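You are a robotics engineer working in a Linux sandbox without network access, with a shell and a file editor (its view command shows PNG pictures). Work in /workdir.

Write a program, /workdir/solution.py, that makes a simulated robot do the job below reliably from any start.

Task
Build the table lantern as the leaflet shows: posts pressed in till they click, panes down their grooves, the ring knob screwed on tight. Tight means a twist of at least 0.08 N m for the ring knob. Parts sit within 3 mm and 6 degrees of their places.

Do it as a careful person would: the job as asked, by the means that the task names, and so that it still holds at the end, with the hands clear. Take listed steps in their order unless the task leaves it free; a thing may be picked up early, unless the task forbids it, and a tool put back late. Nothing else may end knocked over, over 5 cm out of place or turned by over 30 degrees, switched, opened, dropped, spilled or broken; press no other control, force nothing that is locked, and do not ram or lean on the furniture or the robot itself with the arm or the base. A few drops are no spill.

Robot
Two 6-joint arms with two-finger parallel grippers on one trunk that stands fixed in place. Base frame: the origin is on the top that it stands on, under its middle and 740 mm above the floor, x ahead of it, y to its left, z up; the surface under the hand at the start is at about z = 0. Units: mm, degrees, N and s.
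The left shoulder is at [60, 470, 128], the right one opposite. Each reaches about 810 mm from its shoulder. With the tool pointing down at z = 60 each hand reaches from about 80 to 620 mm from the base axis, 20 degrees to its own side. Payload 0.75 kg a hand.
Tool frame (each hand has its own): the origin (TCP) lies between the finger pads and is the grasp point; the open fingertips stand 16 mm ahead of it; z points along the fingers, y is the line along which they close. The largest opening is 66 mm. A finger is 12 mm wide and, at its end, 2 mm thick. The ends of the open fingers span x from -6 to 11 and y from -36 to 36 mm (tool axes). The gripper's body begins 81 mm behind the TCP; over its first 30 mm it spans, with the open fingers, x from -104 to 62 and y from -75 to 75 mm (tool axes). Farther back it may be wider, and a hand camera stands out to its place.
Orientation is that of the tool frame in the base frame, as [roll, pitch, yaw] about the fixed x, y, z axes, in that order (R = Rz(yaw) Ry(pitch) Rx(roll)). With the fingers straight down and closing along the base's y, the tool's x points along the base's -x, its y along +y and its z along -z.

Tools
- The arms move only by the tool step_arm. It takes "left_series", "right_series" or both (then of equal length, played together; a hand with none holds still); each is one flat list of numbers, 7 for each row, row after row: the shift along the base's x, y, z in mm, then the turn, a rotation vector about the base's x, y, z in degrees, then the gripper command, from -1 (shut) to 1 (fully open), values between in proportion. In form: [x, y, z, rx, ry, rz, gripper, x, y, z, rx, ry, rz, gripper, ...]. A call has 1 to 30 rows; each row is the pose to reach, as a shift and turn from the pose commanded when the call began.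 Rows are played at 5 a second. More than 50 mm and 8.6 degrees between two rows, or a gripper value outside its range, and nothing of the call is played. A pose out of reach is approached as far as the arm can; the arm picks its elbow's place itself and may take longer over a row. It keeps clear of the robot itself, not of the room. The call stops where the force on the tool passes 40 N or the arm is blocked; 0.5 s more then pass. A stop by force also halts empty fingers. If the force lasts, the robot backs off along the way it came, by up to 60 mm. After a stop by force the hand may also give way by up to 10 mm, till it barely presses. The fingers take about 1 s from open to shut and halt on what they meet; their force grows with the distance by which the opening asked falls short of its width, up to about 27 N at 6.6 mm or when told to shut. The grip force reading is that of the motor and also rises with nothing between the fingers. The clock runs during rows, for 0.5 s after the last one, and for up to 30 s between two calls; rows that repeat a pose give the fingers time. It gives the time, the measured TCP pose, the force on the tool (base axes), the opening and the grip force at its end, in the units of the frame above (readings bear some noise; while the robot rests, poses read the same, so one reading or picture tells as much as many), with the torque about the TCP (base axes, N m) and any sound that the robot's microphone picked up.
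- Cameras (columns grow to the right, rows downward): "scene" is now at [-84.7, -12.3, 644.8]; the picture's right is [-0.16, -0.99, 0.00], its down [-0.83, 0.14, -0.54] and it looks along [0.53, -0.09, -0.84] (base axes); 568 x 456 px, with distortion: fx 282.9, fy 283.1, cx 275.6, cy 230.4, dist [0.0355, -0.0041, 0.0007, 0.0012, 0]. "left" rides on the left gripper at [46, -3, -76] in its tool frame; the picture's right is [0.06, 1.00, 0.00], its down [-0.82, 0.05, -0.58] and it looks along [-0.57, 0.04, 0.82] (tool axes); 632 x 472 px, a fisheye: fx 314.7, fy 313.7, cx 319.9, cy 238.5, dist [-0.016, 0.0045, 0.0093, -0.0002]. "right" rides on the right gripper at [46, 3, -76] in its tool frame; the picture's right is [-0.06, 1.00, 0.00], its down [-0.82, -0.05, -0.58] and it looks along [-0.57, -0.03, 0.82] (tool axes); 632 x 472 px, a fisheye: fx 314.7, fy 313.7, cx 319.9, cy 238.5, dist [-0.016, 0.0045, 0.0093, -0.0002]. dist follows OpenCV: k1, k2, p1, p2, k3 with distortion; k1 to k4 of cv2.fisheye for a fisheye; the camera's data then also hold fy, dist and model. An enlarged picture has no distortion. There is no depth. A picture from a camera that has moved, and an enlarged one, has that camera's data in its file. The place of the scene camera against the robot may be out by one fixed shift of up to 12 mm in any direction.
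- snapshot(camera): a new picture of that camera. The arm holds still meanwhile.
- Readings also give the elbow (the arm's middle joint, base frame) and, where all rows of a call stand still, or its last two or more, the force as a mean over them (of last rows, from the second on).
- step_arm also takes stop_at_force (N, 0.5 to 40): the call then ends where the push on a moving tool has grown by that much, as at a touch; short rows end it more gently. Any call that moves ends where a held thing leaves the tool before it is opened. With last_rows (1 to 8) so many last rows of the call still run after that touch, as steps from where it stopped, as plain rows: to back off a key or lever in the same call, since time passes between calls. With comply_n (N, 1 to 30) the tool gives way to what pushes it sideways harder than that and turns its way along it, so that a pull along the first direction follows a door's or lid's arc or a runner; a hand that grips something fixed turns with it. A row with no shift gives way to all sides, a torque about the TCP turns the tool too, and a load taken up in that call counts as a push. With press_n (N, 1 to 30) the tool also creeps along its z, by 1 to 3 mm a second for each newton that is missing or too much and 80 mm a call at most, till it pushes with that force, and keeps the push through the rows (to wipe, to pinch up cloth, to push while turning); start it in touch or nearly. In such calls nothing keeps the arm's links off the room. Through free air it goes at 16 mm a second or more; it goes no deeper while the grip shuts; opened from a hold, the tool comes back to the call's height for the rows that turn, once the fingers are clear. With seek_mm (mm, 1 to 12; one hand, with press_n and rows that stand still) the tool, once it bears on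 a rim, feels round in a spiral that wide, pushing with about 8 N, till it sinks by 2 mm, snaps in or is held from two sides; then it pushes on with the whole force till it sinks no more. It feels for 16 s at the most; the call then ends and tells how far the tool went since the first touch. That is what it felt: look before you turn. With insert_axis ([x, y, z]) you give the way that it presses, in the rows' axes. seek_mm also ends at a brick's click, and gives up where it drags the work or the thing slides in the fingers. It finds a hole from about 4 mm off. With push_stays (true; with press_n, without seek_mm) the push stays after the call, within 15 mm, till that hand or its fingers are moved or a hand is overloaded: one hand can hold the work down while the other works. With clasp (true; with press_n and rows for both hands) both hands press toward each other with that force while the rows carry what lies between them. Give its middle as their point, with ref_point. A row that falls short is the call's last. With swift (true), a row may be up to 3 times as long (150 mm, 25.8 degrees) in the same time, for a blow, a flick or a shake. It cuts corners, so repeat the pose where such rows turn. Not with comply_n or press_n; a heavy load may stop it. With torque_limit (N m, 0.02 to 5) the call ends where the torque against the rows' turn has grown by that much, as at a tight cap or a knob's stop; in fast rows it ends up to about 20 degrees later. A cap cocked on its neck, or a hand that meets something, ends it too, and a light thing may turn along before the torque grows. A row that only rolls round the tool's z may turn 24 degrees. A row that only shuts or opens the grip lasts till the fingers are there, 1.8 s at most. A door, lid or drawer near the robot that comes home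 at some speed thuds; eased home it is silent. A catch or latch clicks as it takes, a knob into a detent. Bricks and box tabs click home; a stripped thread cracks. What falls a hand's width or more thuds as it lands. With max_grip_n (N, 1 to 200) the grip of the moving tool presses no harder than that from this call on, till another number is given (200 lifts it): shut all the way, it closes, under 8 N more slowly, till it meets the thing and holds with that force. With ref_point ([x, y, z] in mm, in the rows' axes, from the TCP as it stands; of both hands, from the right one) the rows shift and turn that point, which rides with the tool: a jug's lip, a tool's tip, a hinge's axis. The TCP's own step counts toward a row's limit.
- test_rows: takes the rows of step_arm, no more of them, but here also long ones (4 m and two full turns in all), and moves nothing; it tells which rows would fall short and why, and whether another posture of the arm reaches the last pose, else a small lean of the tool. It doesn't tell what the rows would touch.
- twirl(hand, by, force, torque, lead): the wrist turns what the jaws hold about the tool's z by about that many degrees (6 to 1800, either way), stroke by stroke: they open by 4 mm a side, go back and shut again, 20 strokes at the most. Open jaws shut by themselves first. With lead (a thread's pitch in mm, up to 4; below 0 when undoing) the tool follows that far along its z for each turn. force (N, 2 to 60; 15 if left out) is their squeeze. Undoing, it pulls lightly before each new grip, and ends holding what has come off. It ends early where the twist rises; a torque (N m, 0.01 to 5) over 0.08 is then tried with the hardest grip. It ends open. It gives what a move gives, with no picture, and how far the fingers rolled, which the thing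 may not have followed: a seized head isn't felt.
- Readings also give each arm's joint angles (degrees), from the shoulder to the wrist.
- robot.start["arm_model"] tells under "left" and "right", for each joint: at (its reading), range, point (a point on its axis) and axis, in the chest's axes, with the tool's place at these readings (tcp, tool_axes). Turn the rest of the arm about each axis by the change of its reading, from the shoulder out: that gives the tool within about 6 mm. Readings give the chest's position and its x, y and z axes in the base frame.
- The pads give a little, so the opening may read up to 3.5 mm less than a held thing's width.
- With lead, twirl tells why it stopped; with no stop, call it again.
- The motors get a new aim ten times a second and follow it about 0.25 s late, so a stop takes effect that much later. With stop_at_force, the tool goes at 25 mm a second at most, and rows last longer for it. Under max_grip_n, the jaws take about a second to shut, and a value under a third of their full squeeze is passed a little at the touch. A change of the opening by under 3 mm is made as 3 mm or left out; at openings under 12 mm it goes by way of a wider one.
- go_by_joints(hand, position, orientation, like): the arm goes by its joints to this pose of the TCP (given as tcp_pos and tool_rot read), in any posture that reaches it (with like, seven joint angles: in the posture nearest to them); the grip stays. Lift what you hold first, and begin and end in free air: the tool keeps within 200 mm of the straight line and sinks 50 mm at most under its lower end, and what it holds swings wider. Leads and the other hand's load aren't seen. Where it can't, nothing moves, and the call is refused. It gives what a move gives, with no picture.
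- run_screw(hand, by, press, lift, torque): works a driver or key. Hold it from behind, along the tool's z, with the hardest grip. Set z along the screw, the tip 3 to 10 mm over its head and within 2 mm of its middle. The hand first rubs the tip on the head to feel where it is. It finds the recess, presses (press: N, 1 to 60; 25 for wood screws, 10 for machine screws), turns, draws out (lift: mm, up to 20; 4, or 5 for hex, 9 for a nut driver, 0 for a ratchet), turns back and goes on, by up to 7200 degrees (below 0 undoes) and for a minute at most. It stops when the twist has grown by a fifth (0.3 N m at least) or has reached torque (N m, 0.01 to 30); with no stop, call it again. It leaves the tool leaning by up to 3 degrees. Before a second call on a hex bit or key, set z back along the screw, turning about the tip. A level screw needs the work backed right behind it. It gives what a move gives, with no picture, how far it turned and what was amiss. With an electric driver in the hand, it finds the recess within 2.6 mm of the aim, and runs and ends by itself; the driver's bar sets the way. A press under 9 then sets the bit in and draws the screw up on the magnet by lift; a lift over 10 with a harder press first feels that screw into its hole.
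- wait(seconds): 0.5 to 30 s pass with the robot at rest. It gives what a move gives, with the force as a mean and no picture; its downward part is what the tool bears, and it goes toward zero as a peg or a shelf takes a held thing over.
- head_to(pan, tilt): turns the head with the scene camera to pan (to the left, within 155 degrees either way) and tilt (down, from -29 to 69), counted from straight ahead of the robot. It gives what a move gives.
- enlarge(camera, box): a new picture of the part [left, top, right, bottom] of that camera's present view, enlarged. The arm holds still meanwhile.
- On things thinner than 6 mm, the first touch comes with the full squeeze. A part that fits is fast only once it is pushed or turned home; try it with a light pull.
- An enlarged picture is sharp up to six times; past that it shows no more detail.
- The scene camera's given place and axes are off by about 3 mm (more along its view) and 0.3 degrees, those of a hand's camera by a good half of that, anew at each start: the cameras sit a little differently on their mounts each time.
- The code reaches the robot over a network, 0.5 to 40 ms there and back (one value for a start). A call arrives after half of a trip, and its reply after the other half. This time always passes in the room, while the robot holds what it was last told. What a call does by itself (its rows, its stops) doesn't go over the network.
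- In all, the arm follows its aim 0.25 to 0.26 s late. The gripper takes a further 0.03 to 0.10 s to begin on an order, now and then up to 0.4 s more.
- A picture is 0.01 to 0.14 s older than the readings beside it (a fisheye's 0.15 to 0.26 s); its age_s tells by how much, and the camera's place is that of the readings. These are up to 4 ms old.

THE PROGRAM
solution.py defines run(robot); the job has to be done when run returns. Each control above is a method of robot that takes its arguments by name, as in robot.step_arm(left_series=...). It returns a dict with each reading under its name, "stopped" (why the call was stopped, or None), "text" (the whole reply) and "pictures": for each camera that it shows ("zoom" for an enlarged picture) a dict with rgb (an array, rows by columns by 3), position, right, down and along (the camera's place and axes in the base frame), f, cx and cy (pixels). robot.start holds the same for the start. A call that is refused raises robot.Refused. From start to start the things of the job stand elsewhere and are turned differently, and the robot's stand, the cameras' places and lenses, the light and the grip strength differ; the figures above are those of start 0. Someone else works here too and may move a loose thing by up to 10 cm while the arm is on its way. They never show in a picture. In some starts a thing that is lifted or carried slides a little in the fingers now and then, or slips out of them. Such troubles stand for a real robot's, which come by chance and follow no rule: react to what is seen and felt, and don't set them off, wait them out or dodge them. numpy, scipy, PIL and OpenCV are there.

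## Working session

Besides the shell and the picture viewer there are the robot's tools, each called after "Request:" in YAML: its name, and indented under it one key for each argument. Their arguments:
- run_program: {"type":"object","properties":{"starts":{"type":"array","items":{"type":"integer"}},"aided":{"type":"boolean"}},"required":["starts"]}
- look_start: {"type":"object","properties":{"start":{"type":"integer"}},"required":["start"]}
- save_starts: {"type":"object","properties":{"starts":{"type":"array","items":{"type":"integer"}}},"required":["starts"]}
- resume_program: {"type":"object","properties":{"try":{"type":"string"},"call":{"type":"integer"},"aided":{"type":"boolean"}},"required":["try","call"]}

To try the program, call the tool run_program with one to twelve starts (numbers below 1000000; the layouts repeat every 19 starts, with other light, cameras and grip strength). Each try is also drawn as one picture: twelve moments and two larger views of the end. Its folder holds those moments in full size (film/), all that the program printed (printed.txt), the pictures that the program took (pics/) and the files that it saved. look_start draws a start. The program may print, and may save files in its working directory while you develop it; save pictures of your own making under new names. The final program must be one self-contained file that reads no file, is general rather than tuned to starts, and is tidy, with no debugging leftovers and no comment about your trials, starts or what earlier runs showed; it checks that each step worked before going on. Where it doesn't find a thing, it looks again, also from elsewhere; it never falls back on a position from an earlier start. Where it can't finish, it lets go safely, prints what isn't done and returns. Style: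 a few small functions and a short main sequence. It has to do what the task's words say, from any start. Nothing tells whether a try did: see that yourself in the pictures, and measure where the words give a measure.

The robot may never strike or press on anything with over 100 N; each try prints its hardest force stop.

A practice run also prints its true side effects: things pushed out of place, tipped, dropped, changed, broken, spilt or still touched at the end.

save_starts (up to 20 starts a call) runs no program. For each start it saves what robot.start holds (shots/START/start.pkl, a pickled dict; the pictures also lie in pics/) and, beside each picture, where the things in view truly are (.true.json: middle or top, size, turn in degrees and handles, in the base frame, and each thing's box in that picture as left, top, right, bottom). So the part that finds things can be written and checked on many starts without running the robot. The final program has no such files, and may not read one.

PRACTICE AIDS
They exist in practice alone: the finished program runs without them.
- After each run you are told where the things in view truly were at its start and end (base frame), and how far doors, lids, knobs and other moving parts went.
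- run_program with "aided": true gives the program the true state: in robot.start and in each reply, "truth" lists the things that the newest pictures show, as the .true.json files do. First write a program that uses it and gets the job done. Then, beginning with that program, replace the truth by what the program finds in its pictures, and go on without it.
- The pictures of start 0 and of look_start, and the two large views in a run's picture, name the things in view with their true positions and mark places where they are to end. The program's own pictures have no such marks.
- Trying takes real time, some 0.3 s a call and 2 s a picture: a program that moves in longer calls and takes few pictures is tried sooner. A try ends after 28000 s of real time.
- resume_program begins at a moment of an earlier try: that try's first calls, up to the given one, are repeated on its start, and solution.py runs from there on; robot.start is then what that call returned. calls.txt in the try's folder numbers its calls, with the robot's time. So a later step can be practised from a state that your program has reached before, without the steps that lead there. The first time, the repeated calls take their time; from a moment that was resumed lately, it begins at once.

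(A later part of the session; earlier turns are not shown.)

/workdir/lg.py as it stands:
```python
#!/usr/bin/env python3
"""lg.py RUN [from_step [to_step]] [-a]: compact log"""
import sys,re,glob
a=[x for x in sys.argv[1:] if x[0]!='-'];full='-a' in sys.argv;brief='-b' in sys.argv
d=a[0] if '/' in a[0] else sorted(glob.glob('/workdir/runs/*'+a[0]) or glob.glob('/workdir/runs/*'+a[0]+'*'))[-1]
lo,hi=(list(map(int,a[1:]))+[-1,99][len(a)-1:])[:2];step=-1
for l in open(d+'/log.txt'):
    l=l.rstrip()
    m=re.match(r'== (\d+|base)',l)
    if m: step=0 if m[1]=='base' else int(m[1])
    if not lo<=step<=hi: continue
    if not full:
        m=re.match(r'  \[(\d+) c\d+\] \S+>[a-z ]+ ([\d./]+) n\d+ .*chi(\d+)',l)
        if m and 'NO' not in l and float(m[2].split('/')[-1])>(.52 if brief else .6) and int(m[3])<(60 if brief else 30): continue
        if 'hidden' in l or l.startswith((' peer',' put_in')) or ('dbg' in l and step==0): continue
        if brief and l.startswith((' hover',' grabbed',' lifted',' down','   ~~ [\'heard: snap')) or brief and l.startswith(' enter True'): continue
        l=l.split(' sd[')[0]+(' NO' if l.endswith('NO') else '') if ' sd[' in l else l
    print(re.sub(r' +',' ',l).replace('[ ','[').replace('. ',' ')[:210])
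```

View /tmp/m.png

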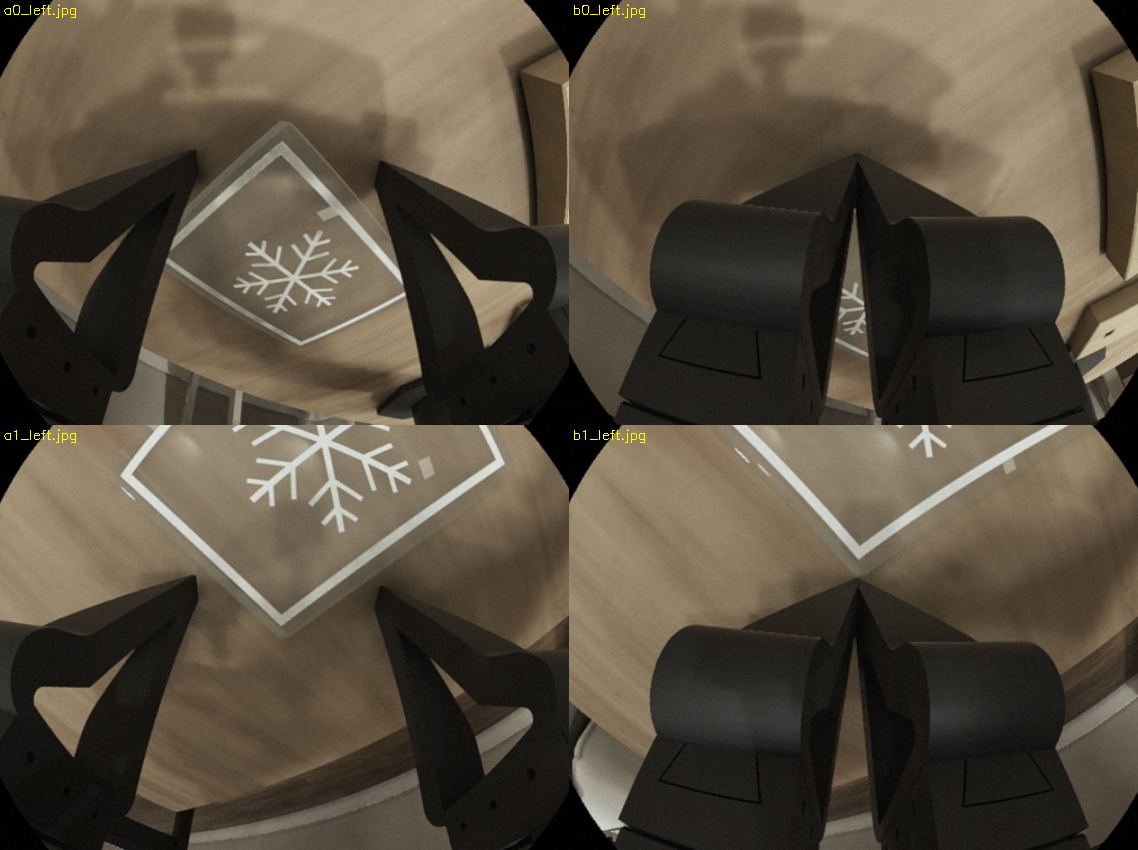

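```bash
cd /workdir && ./lg.py 028_start4 -1 0 -a | grep -v 'chi[0-9] \|chi1[0-9] ' | cut -c1-190 | head -90; ./lg.py 028_start4 11 11 -b | cut -c1-200; ./lg.py 028_start7 1 11 -b | grep -B3 -A8 TROUBLE | cut -c1-200;  ./lg.py 028_start1 12 12 -b | grep -v screw | cut -c1-200
```

```text
== base c31 t73 r363
 dbg ring knob [11.7] 427 [220 -20.]
 dbg roof [2.] 427 [230 -20.]
 dbg top frame [3.5] 427 [230 -20.]
 dbg pane [3.5 3.5 3.5 3.3] 427 [220 -20.]
 dbg pane [4.5 4.5 4.5 4.5] 427 [190 10.]
 dbg pane [2.6 2.4 2.3 2.2] 347 [260 80.]
 dbg pane [2 1.9 1.7 1.7] 259 [260 80.]
 dbg post [4 4.3 5.5 6.9] 193 [260 80.]
 dbg post [4.2 4.6 5.8 7.3] 144 [260 80.]
 dbg post [4.4 4.7 5.9 7.5] 107 [260 80.]
 dbg post [4.7 4.9 6 7.4] 80 [260 80.]
 dbg candle [4.8] 60 [260 80.]
 TROUBLE there is no place for the lantern that the hands reach c31
 FREE [] c31 t73 r376
 [014 c43] scene>leaflet 0.75 n479 d[-0 -0 -1 -0.7 0.4 0.6] chi20 sd[0.4 0.7 0.5 0.2 0.2 0.3]
 found base[153 12 0] post b[53 243 0] pane b[250 319 0] roof[225 -175 0] top fr[249 -344 0] candle[94 -160 0] ring k[290 114 14]
== base c43 t73 r404
 dbg ring knob [11.7] 443 [220 -20.]
 dbg roof [2.] 443 [230 -20.]
 dbg top frame [3.5] 443 [230 -20.]
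 dbg pane [3.5 3.5 3.5 3.3] 443 [220 -20.]
 dbg pane [4.5 4.4 4.5 4.5] 443 [190 10.]
 dbg pane [2.6 2.4 2.3 2.2] 347 [260 80.]
 dbg pane [2 1.9 1.7 1.7] 259 [260 80.]
 dbg post [4 4.3 5.5 6.9] 193 [260 80.]
 dbg post [4.2 4.6 5.8 7.3] 144 [260 80.]
 dbg post [4.4 4.7 5.9 7.5] 107 [260 80.]
 dbg post [4.7 4.9 6 7.4] 80 [260 80.]
 dbg candle [4.7] 60 [260 80.]
 TROUBLE there is no place for the lantern that the hands reach c43
 FREE [] c43 t73 r429
 found base[153 12 0] post b[53 243 0] pane b[250 319 0] roof[224 -175 0] top fr[249 -344 0] candle[94 -160 0] ring k[290 114 14]
== base c55 t73 r452
 dbg ring knob [11.7] 442 [220 -20.]
 dbg roof [2.] 442 [230 -20.]
 dbg top frame [3.5] 442 [230 -20.]
 dbg pane [3.5 3.5 3.5 3.3] 442 [220 -20.]
 dbg pane [4.4 4.4 4.5 4.5] 442 [190 10.]
 dbg pane [2.6 2.4 2.3 2.2] 347 [260 80.]
 dbg pane [2 1.9 1.7 1.7] 259 [260 80.]
 dbg post [4 4.3 5.5 6.9] 193 [260 80.]
 dbg post [4.2 4.6 5.8 7.3] 144 [260 80.]
 dbg post [4.4 4.7 5.9 7.5] 107 [260 80.]
 dbg post [4.7 4.9 6 7.4] 80 [260 80.]
 dbg candle [4.7] 60 [260 80.]
 TROUBLE there is no place for the lantern that the hands reach c55
 FREE [] c55 t73 r458
 peer right [-6.1 -20.3 102.2 9.4 101.4 -109.3]
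 [032 c60] right>post board 0.57/0.60 n234 d[-13.1 8.7 -8.2 0.7 0.5 -1 ] chi85 sd[1.3 0.9 1.3 0.2 0.2 0.2]
 search best 0.57 [294 122 14.1]
 found base[159 11 0] post b[52 251 0] pane b[249 326 0] roof[234 -175 0] top fr[262 -344 0] candle[103 -163 0] ring k[294 122 14]
== base c61 t129 r512
 dbg ring knob [11.7] 505 [220 -20.]
 dbg roof [1.9] 505 [230 -20.]
 dbg top frame [3.5] 505 [230 -20.]
 dbg pane [3.5 3.5 3.5 3.3] 505 [220 -20.]
 dbg pane [4.4 4.4 4.4 4.5] 465 [190 10.]
 dbg pane [2.6 2.4 2.3 2.2] 347 [260 80.]
 dbg pane [1.9 1.9 1.8 1.7] 259 [260 80.]
 dbg post [4 4.3 5.5 6.9] 193 [260 80.]
 dbg post [4.2 4.5 5.8 7.2] 144 [260 80.]
 dbg post [4.4 4.6 5.9 7.5] 107 [260 80.]
 dbg post [4.7 4.9 6 7.4] 80 [260 80.]
 dbg candle [4.1] 60 [260 80.]
 site [200 130 0 0 0 -16.3] from [159.1 11.1 0.1 0 0 -1.3] c61 t129 r525
 TROUBLE the fingers have missed the base c72
 FREE [] c72 t155 r553
 !! step_arm None ["left hand out of reach, approached as far as the arm can: row 1 (row 1: the arm can't take that pose from this posture; short by 0.0 mm and 4.0 degrees)"]
 peer left [7.3 -20.6 103.2 -9.6 101 110.5]
 [043 c83] left>post board 0.71/0.71 n474 d[12.4 4.8 -3.6 0.2 -0.8 0.7] chi58 sd[1.2 0.8 1.3 0.2 0.2 0.3]
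 [044 c83] left>pane board 0.75 n1309 d[-3.2 0.9 2.8 1 -0.7 0.8] chi58 sd[0.6 0.4 0.8 0.2 0.2 0.2]
 [--- c83] left>roof hidden
 search best 0.62 [214 -174 0.]
 [--- c83] left>top frame hidden
 search best 0.30 [230 190 0.]
 [--- c83] left>candle hidden
 search best 0.56 [190 142 0.]
 search best 0.51 [294 114 14.1]
 [047 c96] scene>roof 0.87 n397 d[4.4 10.5 -0.2 -0.4 0.2 -1 ] chi133 sd[0.4 0.5 0.6 0.2 0.2 0.4]
 found base[172 93 0] post b[56 247 0] pane b[253 322 0] roof[227 -173 0] top fr[250 -341 0] candle[96 -157 0] ring k[294 113 14]
== base c96 t202 r637
 dbg ring knob [11.6] 366 [220 -20.]
 dbg roof [2.] 366 [230 -20.]
 dbg top frame [3.6] 366 [240 -20.]
 dbg pane [3.5 3.5 3.4 3.2] 366 [220 -20.]
 dbg pane [4.2 4.2 4.2 4.3] 366 [200 10.]
 dbg pane [2.8 2.6 2.5 2.3] 347 [260 70.]
 dbg pane [2 1.9 1.8 1.7] 259 [260 70.]
 dbg post [4.2 4.4 5.6 7.1] 193 [260 70.]
== 11 roof c383 t787 r1551
 way 3.9 [('left', [2.0, -0.0, 66.0, -174.0, 0.0, 47.0])]
 dbg sits [0.1 -0.4 -0.1 -0 -0.1 0.2]
== 10 top frame c316 t649 r1311
 way 2.0 [('right', [4.0, -50.0, 18.0, 0.0, 180.0, -0.0])]
 !! step_arm stopped in row 4 (right hand): the held thing left the tool; the commanded pose is now the measured one []
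 TROUBLE the right arm was stopped in row 4 (right hand): the held thing left the tool; the commanded pose is now the measured one c326
 FREE [('right', 0.0, array([261.2, -153.2, 116 ]))] c326 t683 r1358
 [163 c338] scene>top frame 0.35/0.31 n479 d[3.5 0 1.5 0.8 0 0.6] chi14 NO
 found base[271 43 0] post b[123 174 0] pane b[392 219 0] roof[450 -326 0] top fr[229 -162 0] ring k[22 -248 14]
== 10 top frame c338 t690 r1383
 way 2.1 [('right', [4.0, -50.0, 18.0, 0.0, 180.0, -0.0])]
 dbg sits [-0.3 0 -0.4 0.1 0 -0 ]
== 11 roof c359 t745 r1469
 way 1.4 [('right', [0.0, 0.0, 67.0, 116.0, 116.0, -21.0])]
== 12 ring knob c611 t1131 r2135
 TROUBLE no hand can bring the ring knob to its place c613
 FREE [] c613 t1143 r2144
 found base[251 50 0] post b[135 303 0] pane b[309 256 0] ring k[97 -166 14]
== 12 ring knob c625 t1143 r2155
 TROUBLE no hand can bring the ring knob to its place c625
 FREE [] c625 t1143 r2155
 found base[251 50 0] post b[135 303 0] pane b[309 256 0] ring k[97 -166 14]
== 12 ring knob c637 t1143 r2168
 way 26.0 [('left', [-2.0, 13.0, 31.0, 85.0, -98.0, 81.0]), ('right', [-2.0, 4.0, -4.0, 49.0, -32.0, 106.0]), ('left', [-0.0, 0.0, 34.0, 0.0, 180.0, 0.0])]
 enter False [-1.8 -1.4 9.4 0 0 0 ] [-1.9, 3.5, 2.4] [0.05, 0.02, 0.02]
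 enter False [-3.5 -1.5 9 -0.2 0.7 0.2] [0.6, 0.0, 4.3] [0.05, 0.05, -0.01]
 enter False [-2.2 -0.5 9.1 0 0.4 -0 ] [-0.5, 1.8, 2.4] [0.0, -0.02, -0.01]
 TROUBLE the fingers have missed the ring knob c767
 FREE [] c767 t1324 r2461
 [344 c777] right>base 0.50/0.51 n744 d[2.3 -2.6 -1.2 -0.1 0 0.1] chi19
 search best 0.33 [315 110.8 14.1]
 search best 0.34 [-25.8 -120 14.1]
 found base[251 50 0] post b[135 303 0] pane b[309 256 0]
== 12 ring knob c796 t1384 r2561
 way 2.2 [('left', [-0.0, 0.0, 34.0, 0.0, 180.0, 0.0])]
 [352 c816] left>roof 0.87 n870 d[0.6 -1 0.1 -0.1 0.1 3.7] chi128
 [360 c878] left>roof 0.86 n892 d[1 -0 0.2 0.2 0.1 3.2] chi99
 dbg sits [0.1 -0 -0.2 0.2 -0.2 18.5]
 FREE [] c955 t1550 r2912
END c956 t1558 r2921
```

```bash
cd /workdir && ls && wc -l src/*.py && cat src/a_geo.py src/b_shapes.py
```

```text
build.py
dev
ed.py
fits.sh
last.sh
lg.py
mont.py
names.py
pano
pics
runs
shots
solution.py
src
start0
   75 src/a_geo.py
   99 src/b2_parts.py
   70 src/b_shapes.py
  164 src/c_vision.py
   64 src/d_kin.py
  209 src/e_world.py
  180 src/f_arm.py
   95 src/g_plan.py
  214 src/h_parts.py
  444 src/j_job.py
 1614 total
import collections
import contextlib
import dataclasses
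import functools
import itertools

import cv2
import numpy as np
from scipy.linalg import block_diag
from scipy.sparse.csgraph import dijkstra
from scipy.spatial import ConvexHull
from scipy.spatial.distance import cdist
from scipy.spatial.transform import Rotation

inv, norm = np.linalg.inv, np.linalg.norm


class Trouble(Exception):
    """A step did not work out."""


# ---------------------------------------------------------------- poses (4 x 4, mm and degrees)

def shift(x=0.0, y=0.0, z=0.0):
    T = np.eye(4)
    T[:3, 3] = x, y, z
    return T


def turn(x=0.0, y=0.0, z=0.0):
    T = np.eye(4)
    T[:3, :3] = Rotation.from_rotvec([x, y, z], degrees=True).as_matrix()
    return T


def pose_of(twist):
    return shift(*twist[:3]) @ turn(*twist[3:])


def twist_of(T):
    return np.r_[T[:3, 3], Rotation.from_matrix(T[:3, :3]).as_rotvec(degrees=True)]


def apply(T, points):
    """Points of frame T in its parent frame; T may be a stack of poses."""
    moved = np.asarray(points, float) @ np.swapaxes(T[..., :3, :3], -1, -2)
    return moved + (T[:3, 3] if T.ndim == 2 else T[..., None, :3, 3])


def between(A, B, share):
    """The pose that share of the way from A to B."""
    return A @ pose_of(share * twist_of(inv(A) @ B))


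def yaw_of(T):
    return np.degrees(np.arctan2(T[1, 0], T[0, 0]))


def carry(T):
    """The 6 x 6 matrix that turns a small twist in frame T into one in T's parent frame."""
    A = np.kron(np.eye(2), T[:3, :3])
    A[:3, 3:] = np.radians(np.cross(T[:3, 3], T[:3, :3].T).T)
    return A


def spread(mm, degrees):
    """Covariance of a twist with these standard deviations."""
    return np.diag(np.r_[np.broadcast_to(mm, 3), np.broadcast_to(degrees, 3)] ** 2.0)



def turned(T, cov):
    """The covariance of a twist along the base frame's axes, in the axes of the pose T."""
    A = np.kron(np.eye(2), T[:3, :3].T)
    return A @ cov @ A.T

# ---------------------------------------------------------------- shapes of the parts

class Shape:
    """Points along the edges that pictures show, convex solids that hide, and boxes to keep clear of."""

    def __init__(self):
        self.solids, self.boxes = [], []
        self.points, self.along = np.zeros((0, 3)), np.zeros((0, 3))
        self.faces, self.round = np.zeros((0, 2, 3)), np.zeros(0, bool)

    def edge(self, a, b, faces=np.zeros((2, 3)), is_round=False):
        n = int(np.ceil(norm(b - a) / 1.5))
        self.points = np.vstack([self.points, a + np.outer((np.arange(n) + 0.5) / n, b - a)])
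        self.along = np.vstack([self.along, np.tile((b - a) / norm(b - a), (n, 1))])
        self.faces = np.concatenate([self.faces, np.tile(faces, (n, 1, 1))])
        self.round = np.r_[self.round, [is_round] * n]

    def outline(self, corners, faces=np.zeros((2, 3))):
        for a, b in zip(corners, np.roll(corners, 1, 0)):
            self.edge(a, b, faces)
        return self

    def solid(self, *rings, edges=True):
        hull = ConvexHull(np.vstack(rings))
        self.solids.append(np.unique(hull.equations.round(6), axis=0))
        for i, neighbours in enumerate(hull.neighbors if edges else ()):
            for j in neighbours[neighbours > i]:
                faces = hull.equations[[i, j], :3]
                if faces[0] @ faces[1] < 0.99999:
                    ends = hull.points[np.intersect1d(hull.simplices[i], hull.simplices[j])]
                    self.edge(*ends, faces, faces[0] @ faces[1] > 0.9)
        return self

    def box(self, half, low, high, x=0.0, y=0.0):
        self.boxes.append((shift(x, y, (low + high) / 2), np.r_[np.broadcast_to(half, 2), (high - low) / 2]))
        return self

    def add(self, other, T=np.eye(4)):
        self.boxes += [(T @ middle, half) for middle, half in other.boxes]
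        self.solids += [planes @ inv(T) for planes in other.solids]
        self.points = np.vstack([self.points, apply(T, other.points)])
        self.along = np.vstack([self.along, other.along @ T[:3, :3].T])
        self.faces = np.concatenate([self.faces, other.faces @ T[:3, :3].T])
        self.round = np.r_[self.round, other.round]
        return self

    def gaps(self, points):
        """At least so far are the points from the solids."""
        return np.min([(planes[:, :3].astype(np.float32) @ points.T + planes[:, 3:].astype(np.float32)).max(0)
                       for planes in self.solids], 0)

    def hides(self, eye, points):
        hidden = np.zeros(len(points), bool)
        for planes in self.solids:
            rate = (points - eye) @ planes[:, :3].T
            cross = -(planes[:, :3] @ eye + planes[:, 3] + 0.08) / np.where(rate == 0, 1e-12, rate)
            hidden |= np.where(rate < 0, cross, 0).max(1) < np.where(rate >= 0, cross, 1).min(1).clip(max=1)
        return hidden


def square(half, z, x=0.0, y=0.0):
    """Corners of a level square, or of a rectangle if half is a pair."""
    return np.c_[np.array([[1, 1], [-1, 1], [-1, -1], [1, -1]]) * half + [x, y], [z] * 4].astype(float)


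def circle(radius, z, sides=48):
    a = np.arange(sides) * 2 * np.pi / sides
    return np.c_[radius * np.cos(a), radius * np.sin(a), [z] * sides]
```

```bash
cd /workdir && cat src/b2_parts.py src/c_vision.py
```

```text
def base_shape():
    S = Shape().solid(square(66, 4.5), square(66, 22.9)).outline(square(65, 24))
    S.solid(circle(24, 24), circle(24, 34)).outline(circle(20.6, 34))
    for x, y, _ in square(50, 0):
        S.outline(square(5.77, 24, x, y)).outline(square(4.77, 22.9, x, y))
    return S.box(66, 0, 24).box(20, 24, 34)


def candle_shape():
    return Shape().solid(circle(20, 0), circle(20, 70)).box(18, 0, 70).box(2, 70, 77)


def post_shape():
    S = Shape()
    for yaw in QUARTERS:
        S.add(Shape().solid(square(3, 0, 5, 5), square(3, 110.3, 5, 5), square(2.05, 115.3, 5.95, 5.95)), turn(z=yaw))
    return S.solid(square(4, -13.5), square(4, 122.4), square(2.2, 124.2)).box(8, 0, 115).box(4, -14, 124)


def pane_shape():
    """The glass hardly shows, so the edges are those of its print."""
    S = Shape()
    for half, angle in (((39.5, 52), 0), ((36.3, 48.9), 0), ((1, 30), 0), ((1, 30), 60), ((1, 30), 120)):
        S.add(Shape().outline(square(half, 0), FLAT), shift(z=57) @ turn(x=90) @ turn(z=angle))
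    return S.box((45.5, 1.5), 0, 114)


def frame_shape():
    S = Shape()
    for yaw in QUARTERS:
        bar = Shape().solid(square((61, 10.5), 0, 0, 50.5), square((61, 10.5), 12, 0, 50.5), edges=False)
        for half in (61, 40):
            bar.edge(np.array([half, half, 0.]), np.array([half, half, 12.]))
        S.add(bar.outline(square(4.4, 12, 50, 50)).box((61, 10.5), 0, 12, 0, 50.5), turn(z=yaw))
    for half, z in itertools.product((61, 40), (0, 12)):
        S.outline(square(half, z))
    return S


def roof_shape():
    S = Shape().solid(square(58, 8), square(58, 11)).solid(square(56, 11), square(17, 45))
    S.solid(square(16.9, 45), square(16.9, 66)).solid(circle(3, 66, 24), circle(3, 74.3, 24))
    return S.box(39, 0, 8).box(58, 8, 14).box(40, 14, 30).box(17, 30, 66).box(3, 66, 75)


def knob_shape():
    S = Shape().solid(circle(12, 0), circle(12, 9), circle(6.7, 14)).outline(circle(4.4, 0, 24))
    rings = [apply(shift(z=29) @ turn(y=a) @ shift(x=13.9), circle(2.95, 0, 16)) for a in range(0, 360, 15)]
    for ring, after in zip(rings, rings[1:] + rings[:1]):
        P, way = Shape().solid(ring, after), (after - ring).mean(0)
        keep = np.abs(P.along @ way) > 0.9 * norm(way)
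        P.points, P.along, P.faces, P.round = P.points[keep], P.along[keep], P.faces[keep], P.round[keep] | True
        S.add(P)
    return S.box(11, 0, 12).box((17, 3), 12, 46)


def board_shape(half, height, slot):
    S = Shape().solid(square(half, 0), square(half, height - 0.7), square(np.subtract(half, 0.7), height))
    for x in SLOTS:
        S.outline(square(slot, height, x))
    return S.box(half, 0, height)


def leaflet_shape():
    sheet = Shape().outline(square((210, 148), 0)).box((210, 148), -5, 0)
    return Shape().add(sheet, shift(0, -19, 135) @ turn(x=61.3)).box((210, 96), 0, 30)


@functools.lru_cache(64)
def hand_shape(gap, sweep=0):
    """The gripper in its tool frame, with the space that its fingers sweep in opening by so much more."""
    S = Shape()
    for side in (1, -1):
        tip, middle, root = (np.array([[x, side * (gap / 2 + y), z] for x in xs for y in np.add(ys, [0, sweep / 2])])
                             for xs, ys, z in FINGER)
        S.solid(tip, middle).solid(middle, root, edges=False)
    keep = S.points[:, 2] > -28
    S.points, S.along, S.faces, S.round = S.points[keep], S.along[keep], S.faces[keep], S.round[keep]
    for half, x, front, back in (((20, 75), 0, -58, -100), ((80, 28), -36, -82, -135), ((36, 36), 0, -82, -235)):
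        S.solid(square(half, front, x), square(half, back, x), edges=False)
    return S


def hand_balls(gap):
    """Balls (x, y, z, radius) that cover the gripper in its tool frame, the fingers' first."""
    z = np.r_[15.7, 8, 0, np.arange(-10, -70, -10)]
    xs, ys, zs = (np.array(v) for v in zip(*FINGER))
    balls = [np.c_[np.interp(-z, -zs, x), side * (gap / 2 + np.interp(-z, -zs, y)), z, 0 * z]
             for x in xs.T for y in ys.T for side in (1, -1)]
    balls += [[[0, y, -84, 22] for y in (-56, -28, 0, 28, 56)], [[x, 0, -108, 30] for x in (-86, -45, 0)]]
    return np.vstack([*balls, [[50, 0, -76, 15], [0, 0, -150, 38], [0, 0, -200, 38]]])


FLAT = np.array([[0, 0, 1], [0, 0, -1]])
QUARTERS = 0, 90, 180, 270
SLOTS = -75, -25, 25, 75
FINGER = ((-1.27, 8.58), (0, 1.4), 15.7), ((-16.1, 17.8), (3.65, 20.8), -30), ((-26, 25), (5, 28), -58)

# ---------------------------------------------------------------- fitting shapes to pictures

BINS = 12


class View:
    """An undistorted picture, its camera's pose and, by direction, the edge nearest to each pixel."""

    def __init__(self, picture, pose):
        self.pose, self.rgb = pose, picture['rgb']
        self.f, self.centre = picture['f'], np.array([picture['cx'], picture['cy']])
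        self.size = np.array(self.rgb.shape[1::-1])
        place, angle = find_edges(self.rgb)
        self.edges = np.vstack([place, [[1e4, 1e4]]]).astype(np.float32)
        self.nearest = np.full((BINS, *self.rgb.shape[:2]), -1, np.int32)
        pixel = np.clip(np.rint(place).astype(int), 0, self.size - 1)
        for b in range(BINS):
            chosen = np.flatnonzero(np.abs((angle - b * 180 / BINS + 90) % 180 - 90) < 17)
            if len(chosen):
                index = np.full(self.rgb.shape[:2], -1, np.int32)
                index[pixel[chosen, 1], pixel[chosen, 0]] = chosen
                _, label = cv2.distanceTransformWithLabels((index < 0).astype(np.uint8), cv2.DIST_L2, 5,
                                                           labelType=cv2.DIST_LABEL_PIXEL)
                self.nearest[b] = index[index >= 0][label - 1]

    def pixels(self, in_camera):
        return self.f * in_camera[..., :2] / np.maximum(in_camera[..., 2:], 1.0) + self.centre

    def project(self, points):
        return self.pixels(apply(inv(self.pose), points))

    def inside(self, pixels, margin=4):
        return ((pixels > margin) & (pixels < self.size - 1 - margin)).all(-1)

    def to_edge(self, pixels, normals):
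        """The way from each pixel to the nearest edge that runs across its normal."""
        b = np.rint(np.arctan2(normals[..., 1], normals[..., 0]) * (BINS / np.pi)).astype(int) % BINS
        at = np.clip(pixels + 0.5, 0, self.size - 1).astype(int)
        return self.edges[self.nearest[b, at[..., 1], at[..., 0]]] - pixels


def find_edges(rgb):
    """Sub-pixel places of a picture's colour edges and the directions of their normals."""
    smooth = cv2.GaussianBlur(np.log(rgb.astype(np.float32) + 25), (0, 0), 1.0)
    gx, gy = (cv2.Scharr(smooth, -1, *d, scale=1 / 32) for d in ((1, 0), (0, 1)))
    xx, xy, yy = ((a * b).mean(2) for a, b in ((gx, gx), (gx, gy), (gy, gy)))
    strength = np.sqrt((xx + yy + np.hypot(xx - yy, 2 * xy)) / 2)
    xx, xy, yy = (cv2.GaussianBlur(m, (0, 0), 1.2) for m in (xx, xy, yy))
    angle = np.arctan2(2 * xy, xx - yy) / 2
    u, v = np.meshgrid(*(np.arange(n, dtype=np.float32) for n in rgb.shape[1::-1]))
    nu, nv = np.cos(angle), np.sin(angle)
    before, after = (cv2.remap(strength, u + s * nu, v + s * nv, cv2.INTER_LINEAR,
                               borderMode=cv2.BORDER_REPLICATE) for s in (-1, 1))
    clear = np.hypot(xx - yy, 2 * xy) > 0.7 * (xx + yy)
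    on = (strength > before) & (strength >= after) & clear & (strength > max(0.012, 3 * np.median(strength)))
    step = (after - before)[on] / (2 * (2 * strength - before - after)[on])
    return np.c_[u[on] + step * nu[on], v[on] + step * nv[on]], np.degrees(angle[on])


def visible(view, shape, T, others, most):
    """Edge points and their directions, in the shape's frame, that the view shows of it at pose T."""
    eye = (inv(T) @ view.pose)[:3, 3]
    sight = shape.points - eye
    sight /= norm(sight, axis=1, keepdims=True)
    first, second = np.einsum('nij,nj->in', shape.faces, sight)
    edge_on = (shape.faces.prod(1).sum(1) < -0.99) & (np.abs(first) < 0.22)
    keep = (~shape.round | (first * second < 0)) & ~edge_on & (norm(np.cross(shape.along, sight), axis=1) > 0.1)
    keep &= view.inside(view.project(apply(T, shape.points))) & (apply(inv(view.pose) @ T, shape.points)[:, 2] > 20)
    index = np.flatnonzero(keep)[::1 + keep.sum() // (6 * most)]
    for other, place in ((shape, T), *others):
        into = inv(place) @ T
        index = index[~other.hides(apply(into, eye), apply(into, shape.points[index]))]
    cell = (view.project(apply(T, shape.points[index])) // 4).astype(int)
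    index = index[np.sort(np.unique(cell @ [1, 4096], return_index=True)[1])]
    index = index[np.linspace(0, len(index) - 1, min(most, len(index))).astype(int)]
    return shape.points[index], shape.along[index]


def misfit(view, samples, poses, slopes=True):
    """For each pose and edge point: the distance to the picture's edge, its part along the normal,
    and how that part changes with a twist of the shape."""
    points, along = (s.astype(np.float32) for s in samples)
    M = (inv(view.pose) @ poses).astype(np.float32)
    back = M[:, :3, :3].transpose(0, 2, 1)
    p, d = points @ back + M[:, None, :3, 3], along @ back
    depth = np.maximum(p[..., 2:], 1.0)
    ray = p[..., :2] / depth
    normal = (d[..., :2] - ray * d[..., 2:])[..., ::-1] * np.float32([-1, 1])
    normal /= np.hypot(normal[..., :1], normal[..., 1:]) + 1e-9
    way = view.to_edge(view.f * ray + view.centre.astype(np.float32), normal)
    across = (way * normal).sum(-1)
    distance = np.maximum(np.abs(across), np.hypot(way[..., 0], way[..., 1]) - 1.5)
    if not slopes:
        return distance
    pull = (np.concatenate([normal, -(normal * ray).sum(-1, keepdims=True)], -1) * (view.f / depth)) @ M[:, :3, :3]
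    return distance, across, np.concatenate([pull, np.radians(np.cross(points, pull))], -1)


def poses_of(T, twists):
    P = np.tile(np.eye(4), (len(twists), 1, 1))
    P[:, :3, :3] = Rotation.from_rotvec(twists[:, 3:], degrees=True).as_matrix()
    P[:, :3, 3] = twists[:, :3]
    return T @ P


def match(distance, reach):
    """The share of the edge points that lie within about this reach (pixels) of an edge."""
    return np.exp(-(distance / reach) ** 2 / 2).mean(1)


def descend(view, samples, T, prior, twists, reaches):
    """Draws each of the twists of T to the edges within ever shorter reach."""
    for reach in reaches:
        distance, across, slope = (x.astype(float) for x in misfit(view, samples, poses_of(T, twists)))
        weight = 1 / (1 + (distance / reach) ** 2) ** 2
        pull = (slope * weight[..., None]).transpose(0, 2, 1) / (reach ** 2 * max(1, distance.shape[1] / 150))
        sureness = pull @ slope
        twists = twists + np.linalg.solve(sureness + prior, pull @ across[..., None] - prior @ twists[..., None])[..., 0]
    return twists, match(distance, reach), sureness


Fit = collections.namedtuple('Fit', 'pose score sureness', defaults=(0.0, None))


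def fit(view, shape, T, cov, others, tries=2500):
    """The shape's pose near T, the share of its edges found there and the pose's inverse covariance;
    cov is the covariance of T's error as a twist in the shape's frame."""
    samples, prior, random = visible(view, shape, T, others, 200), inv(cov), np.random.default_rng(0)
    if len(samples[0]) < 20:
        return Fit(T)
    slope = misfit(view, samples, T[None])[2][0]
    reach = np.clip(np.sqrt(np.mean((slope @ cov * slope).sum(1))) / 4, 2, 14)
    twists = random.multivariate_normal(np.zeros(6), cov, tries, method='cholesky')
    score = match(misfit(view, [s[::2] for s in samples], poses_of(T, twists), False), reach)
    twists = np.vstack([np.zeros(6), twists[np.argsort(-score)[:60]]])
    twists, score, _ = descend(view, samples, T, prior, twists, np.geomspace(1.5 * reach, 1.5, 9))
    for count in (40, 20):
        best = twists[np.argmax(score - 0.004 * (twists @ prior * twists).sum(1))]
        samples = visible(view, shape, T @ pose_of(best), others, 500)
        if len(samples[0]) < 20:
            return Fit(T)
        sureness = descend(view, samples, T, prior, best[None], [4.0])[2][0]
        twists = np.vstack([best, random.multivariate_normal(best, inv(sureness / 30 + prior), count, method='cholesky')])
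        twists, score, sureness = descend(view, samples, T, prior, twists, [3, 2, 1.5, 1, 1, 1])
    i = np.argmax(score - 0.004 * (twists @ prior * twists).sum(1))
    return Fit(T @ pose_of(twists[i]), score[i], sureness[i])


def search(view, shape, rests, others):
    """Where on the table, and in which of these resting poses, a shape fits best; and that fit."""
    steps, likely = np.array(list(itertools.product(range(-78, 80, 4), repeat=2))), []
    for x, y, rest in itertools.product(range(20, 680, 160), range(-480, 481, 160), rests):
        poses = np.tile(shift(x, y) @ rest, (len(steps), 1, 1))
        samples = visible(view, shape, poses[0], (), 64)
        if len(samples[0]) >= 20:
            poses[:, :2, 3] += steps
            poses = poses[np.argsort(-match(misfit(view, [s[::4] for s in samples], poses, False), 3.5))[:80]]
            score = match(misfit(view, samples, poses, False), 3.5)
            likely.append((score.max(), poses[score.argmax()]))
    likely = [T for _, T in sorted(likely, key=lambda c: -c[0])[:200]
              if box_gaps(apply(T, shape.points.mean(0, keepdims=True)), boxes_of(others)) > 1]
    fits = [(T, fit(view, shape, T, turned(T, spread([3, 3, 6], [0.7, 0.7, 5])), others, 200)) for T in likely[:16]]
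    return max(fits, key=lambda c: c[1].score, default=(None, Fit(None)))
```

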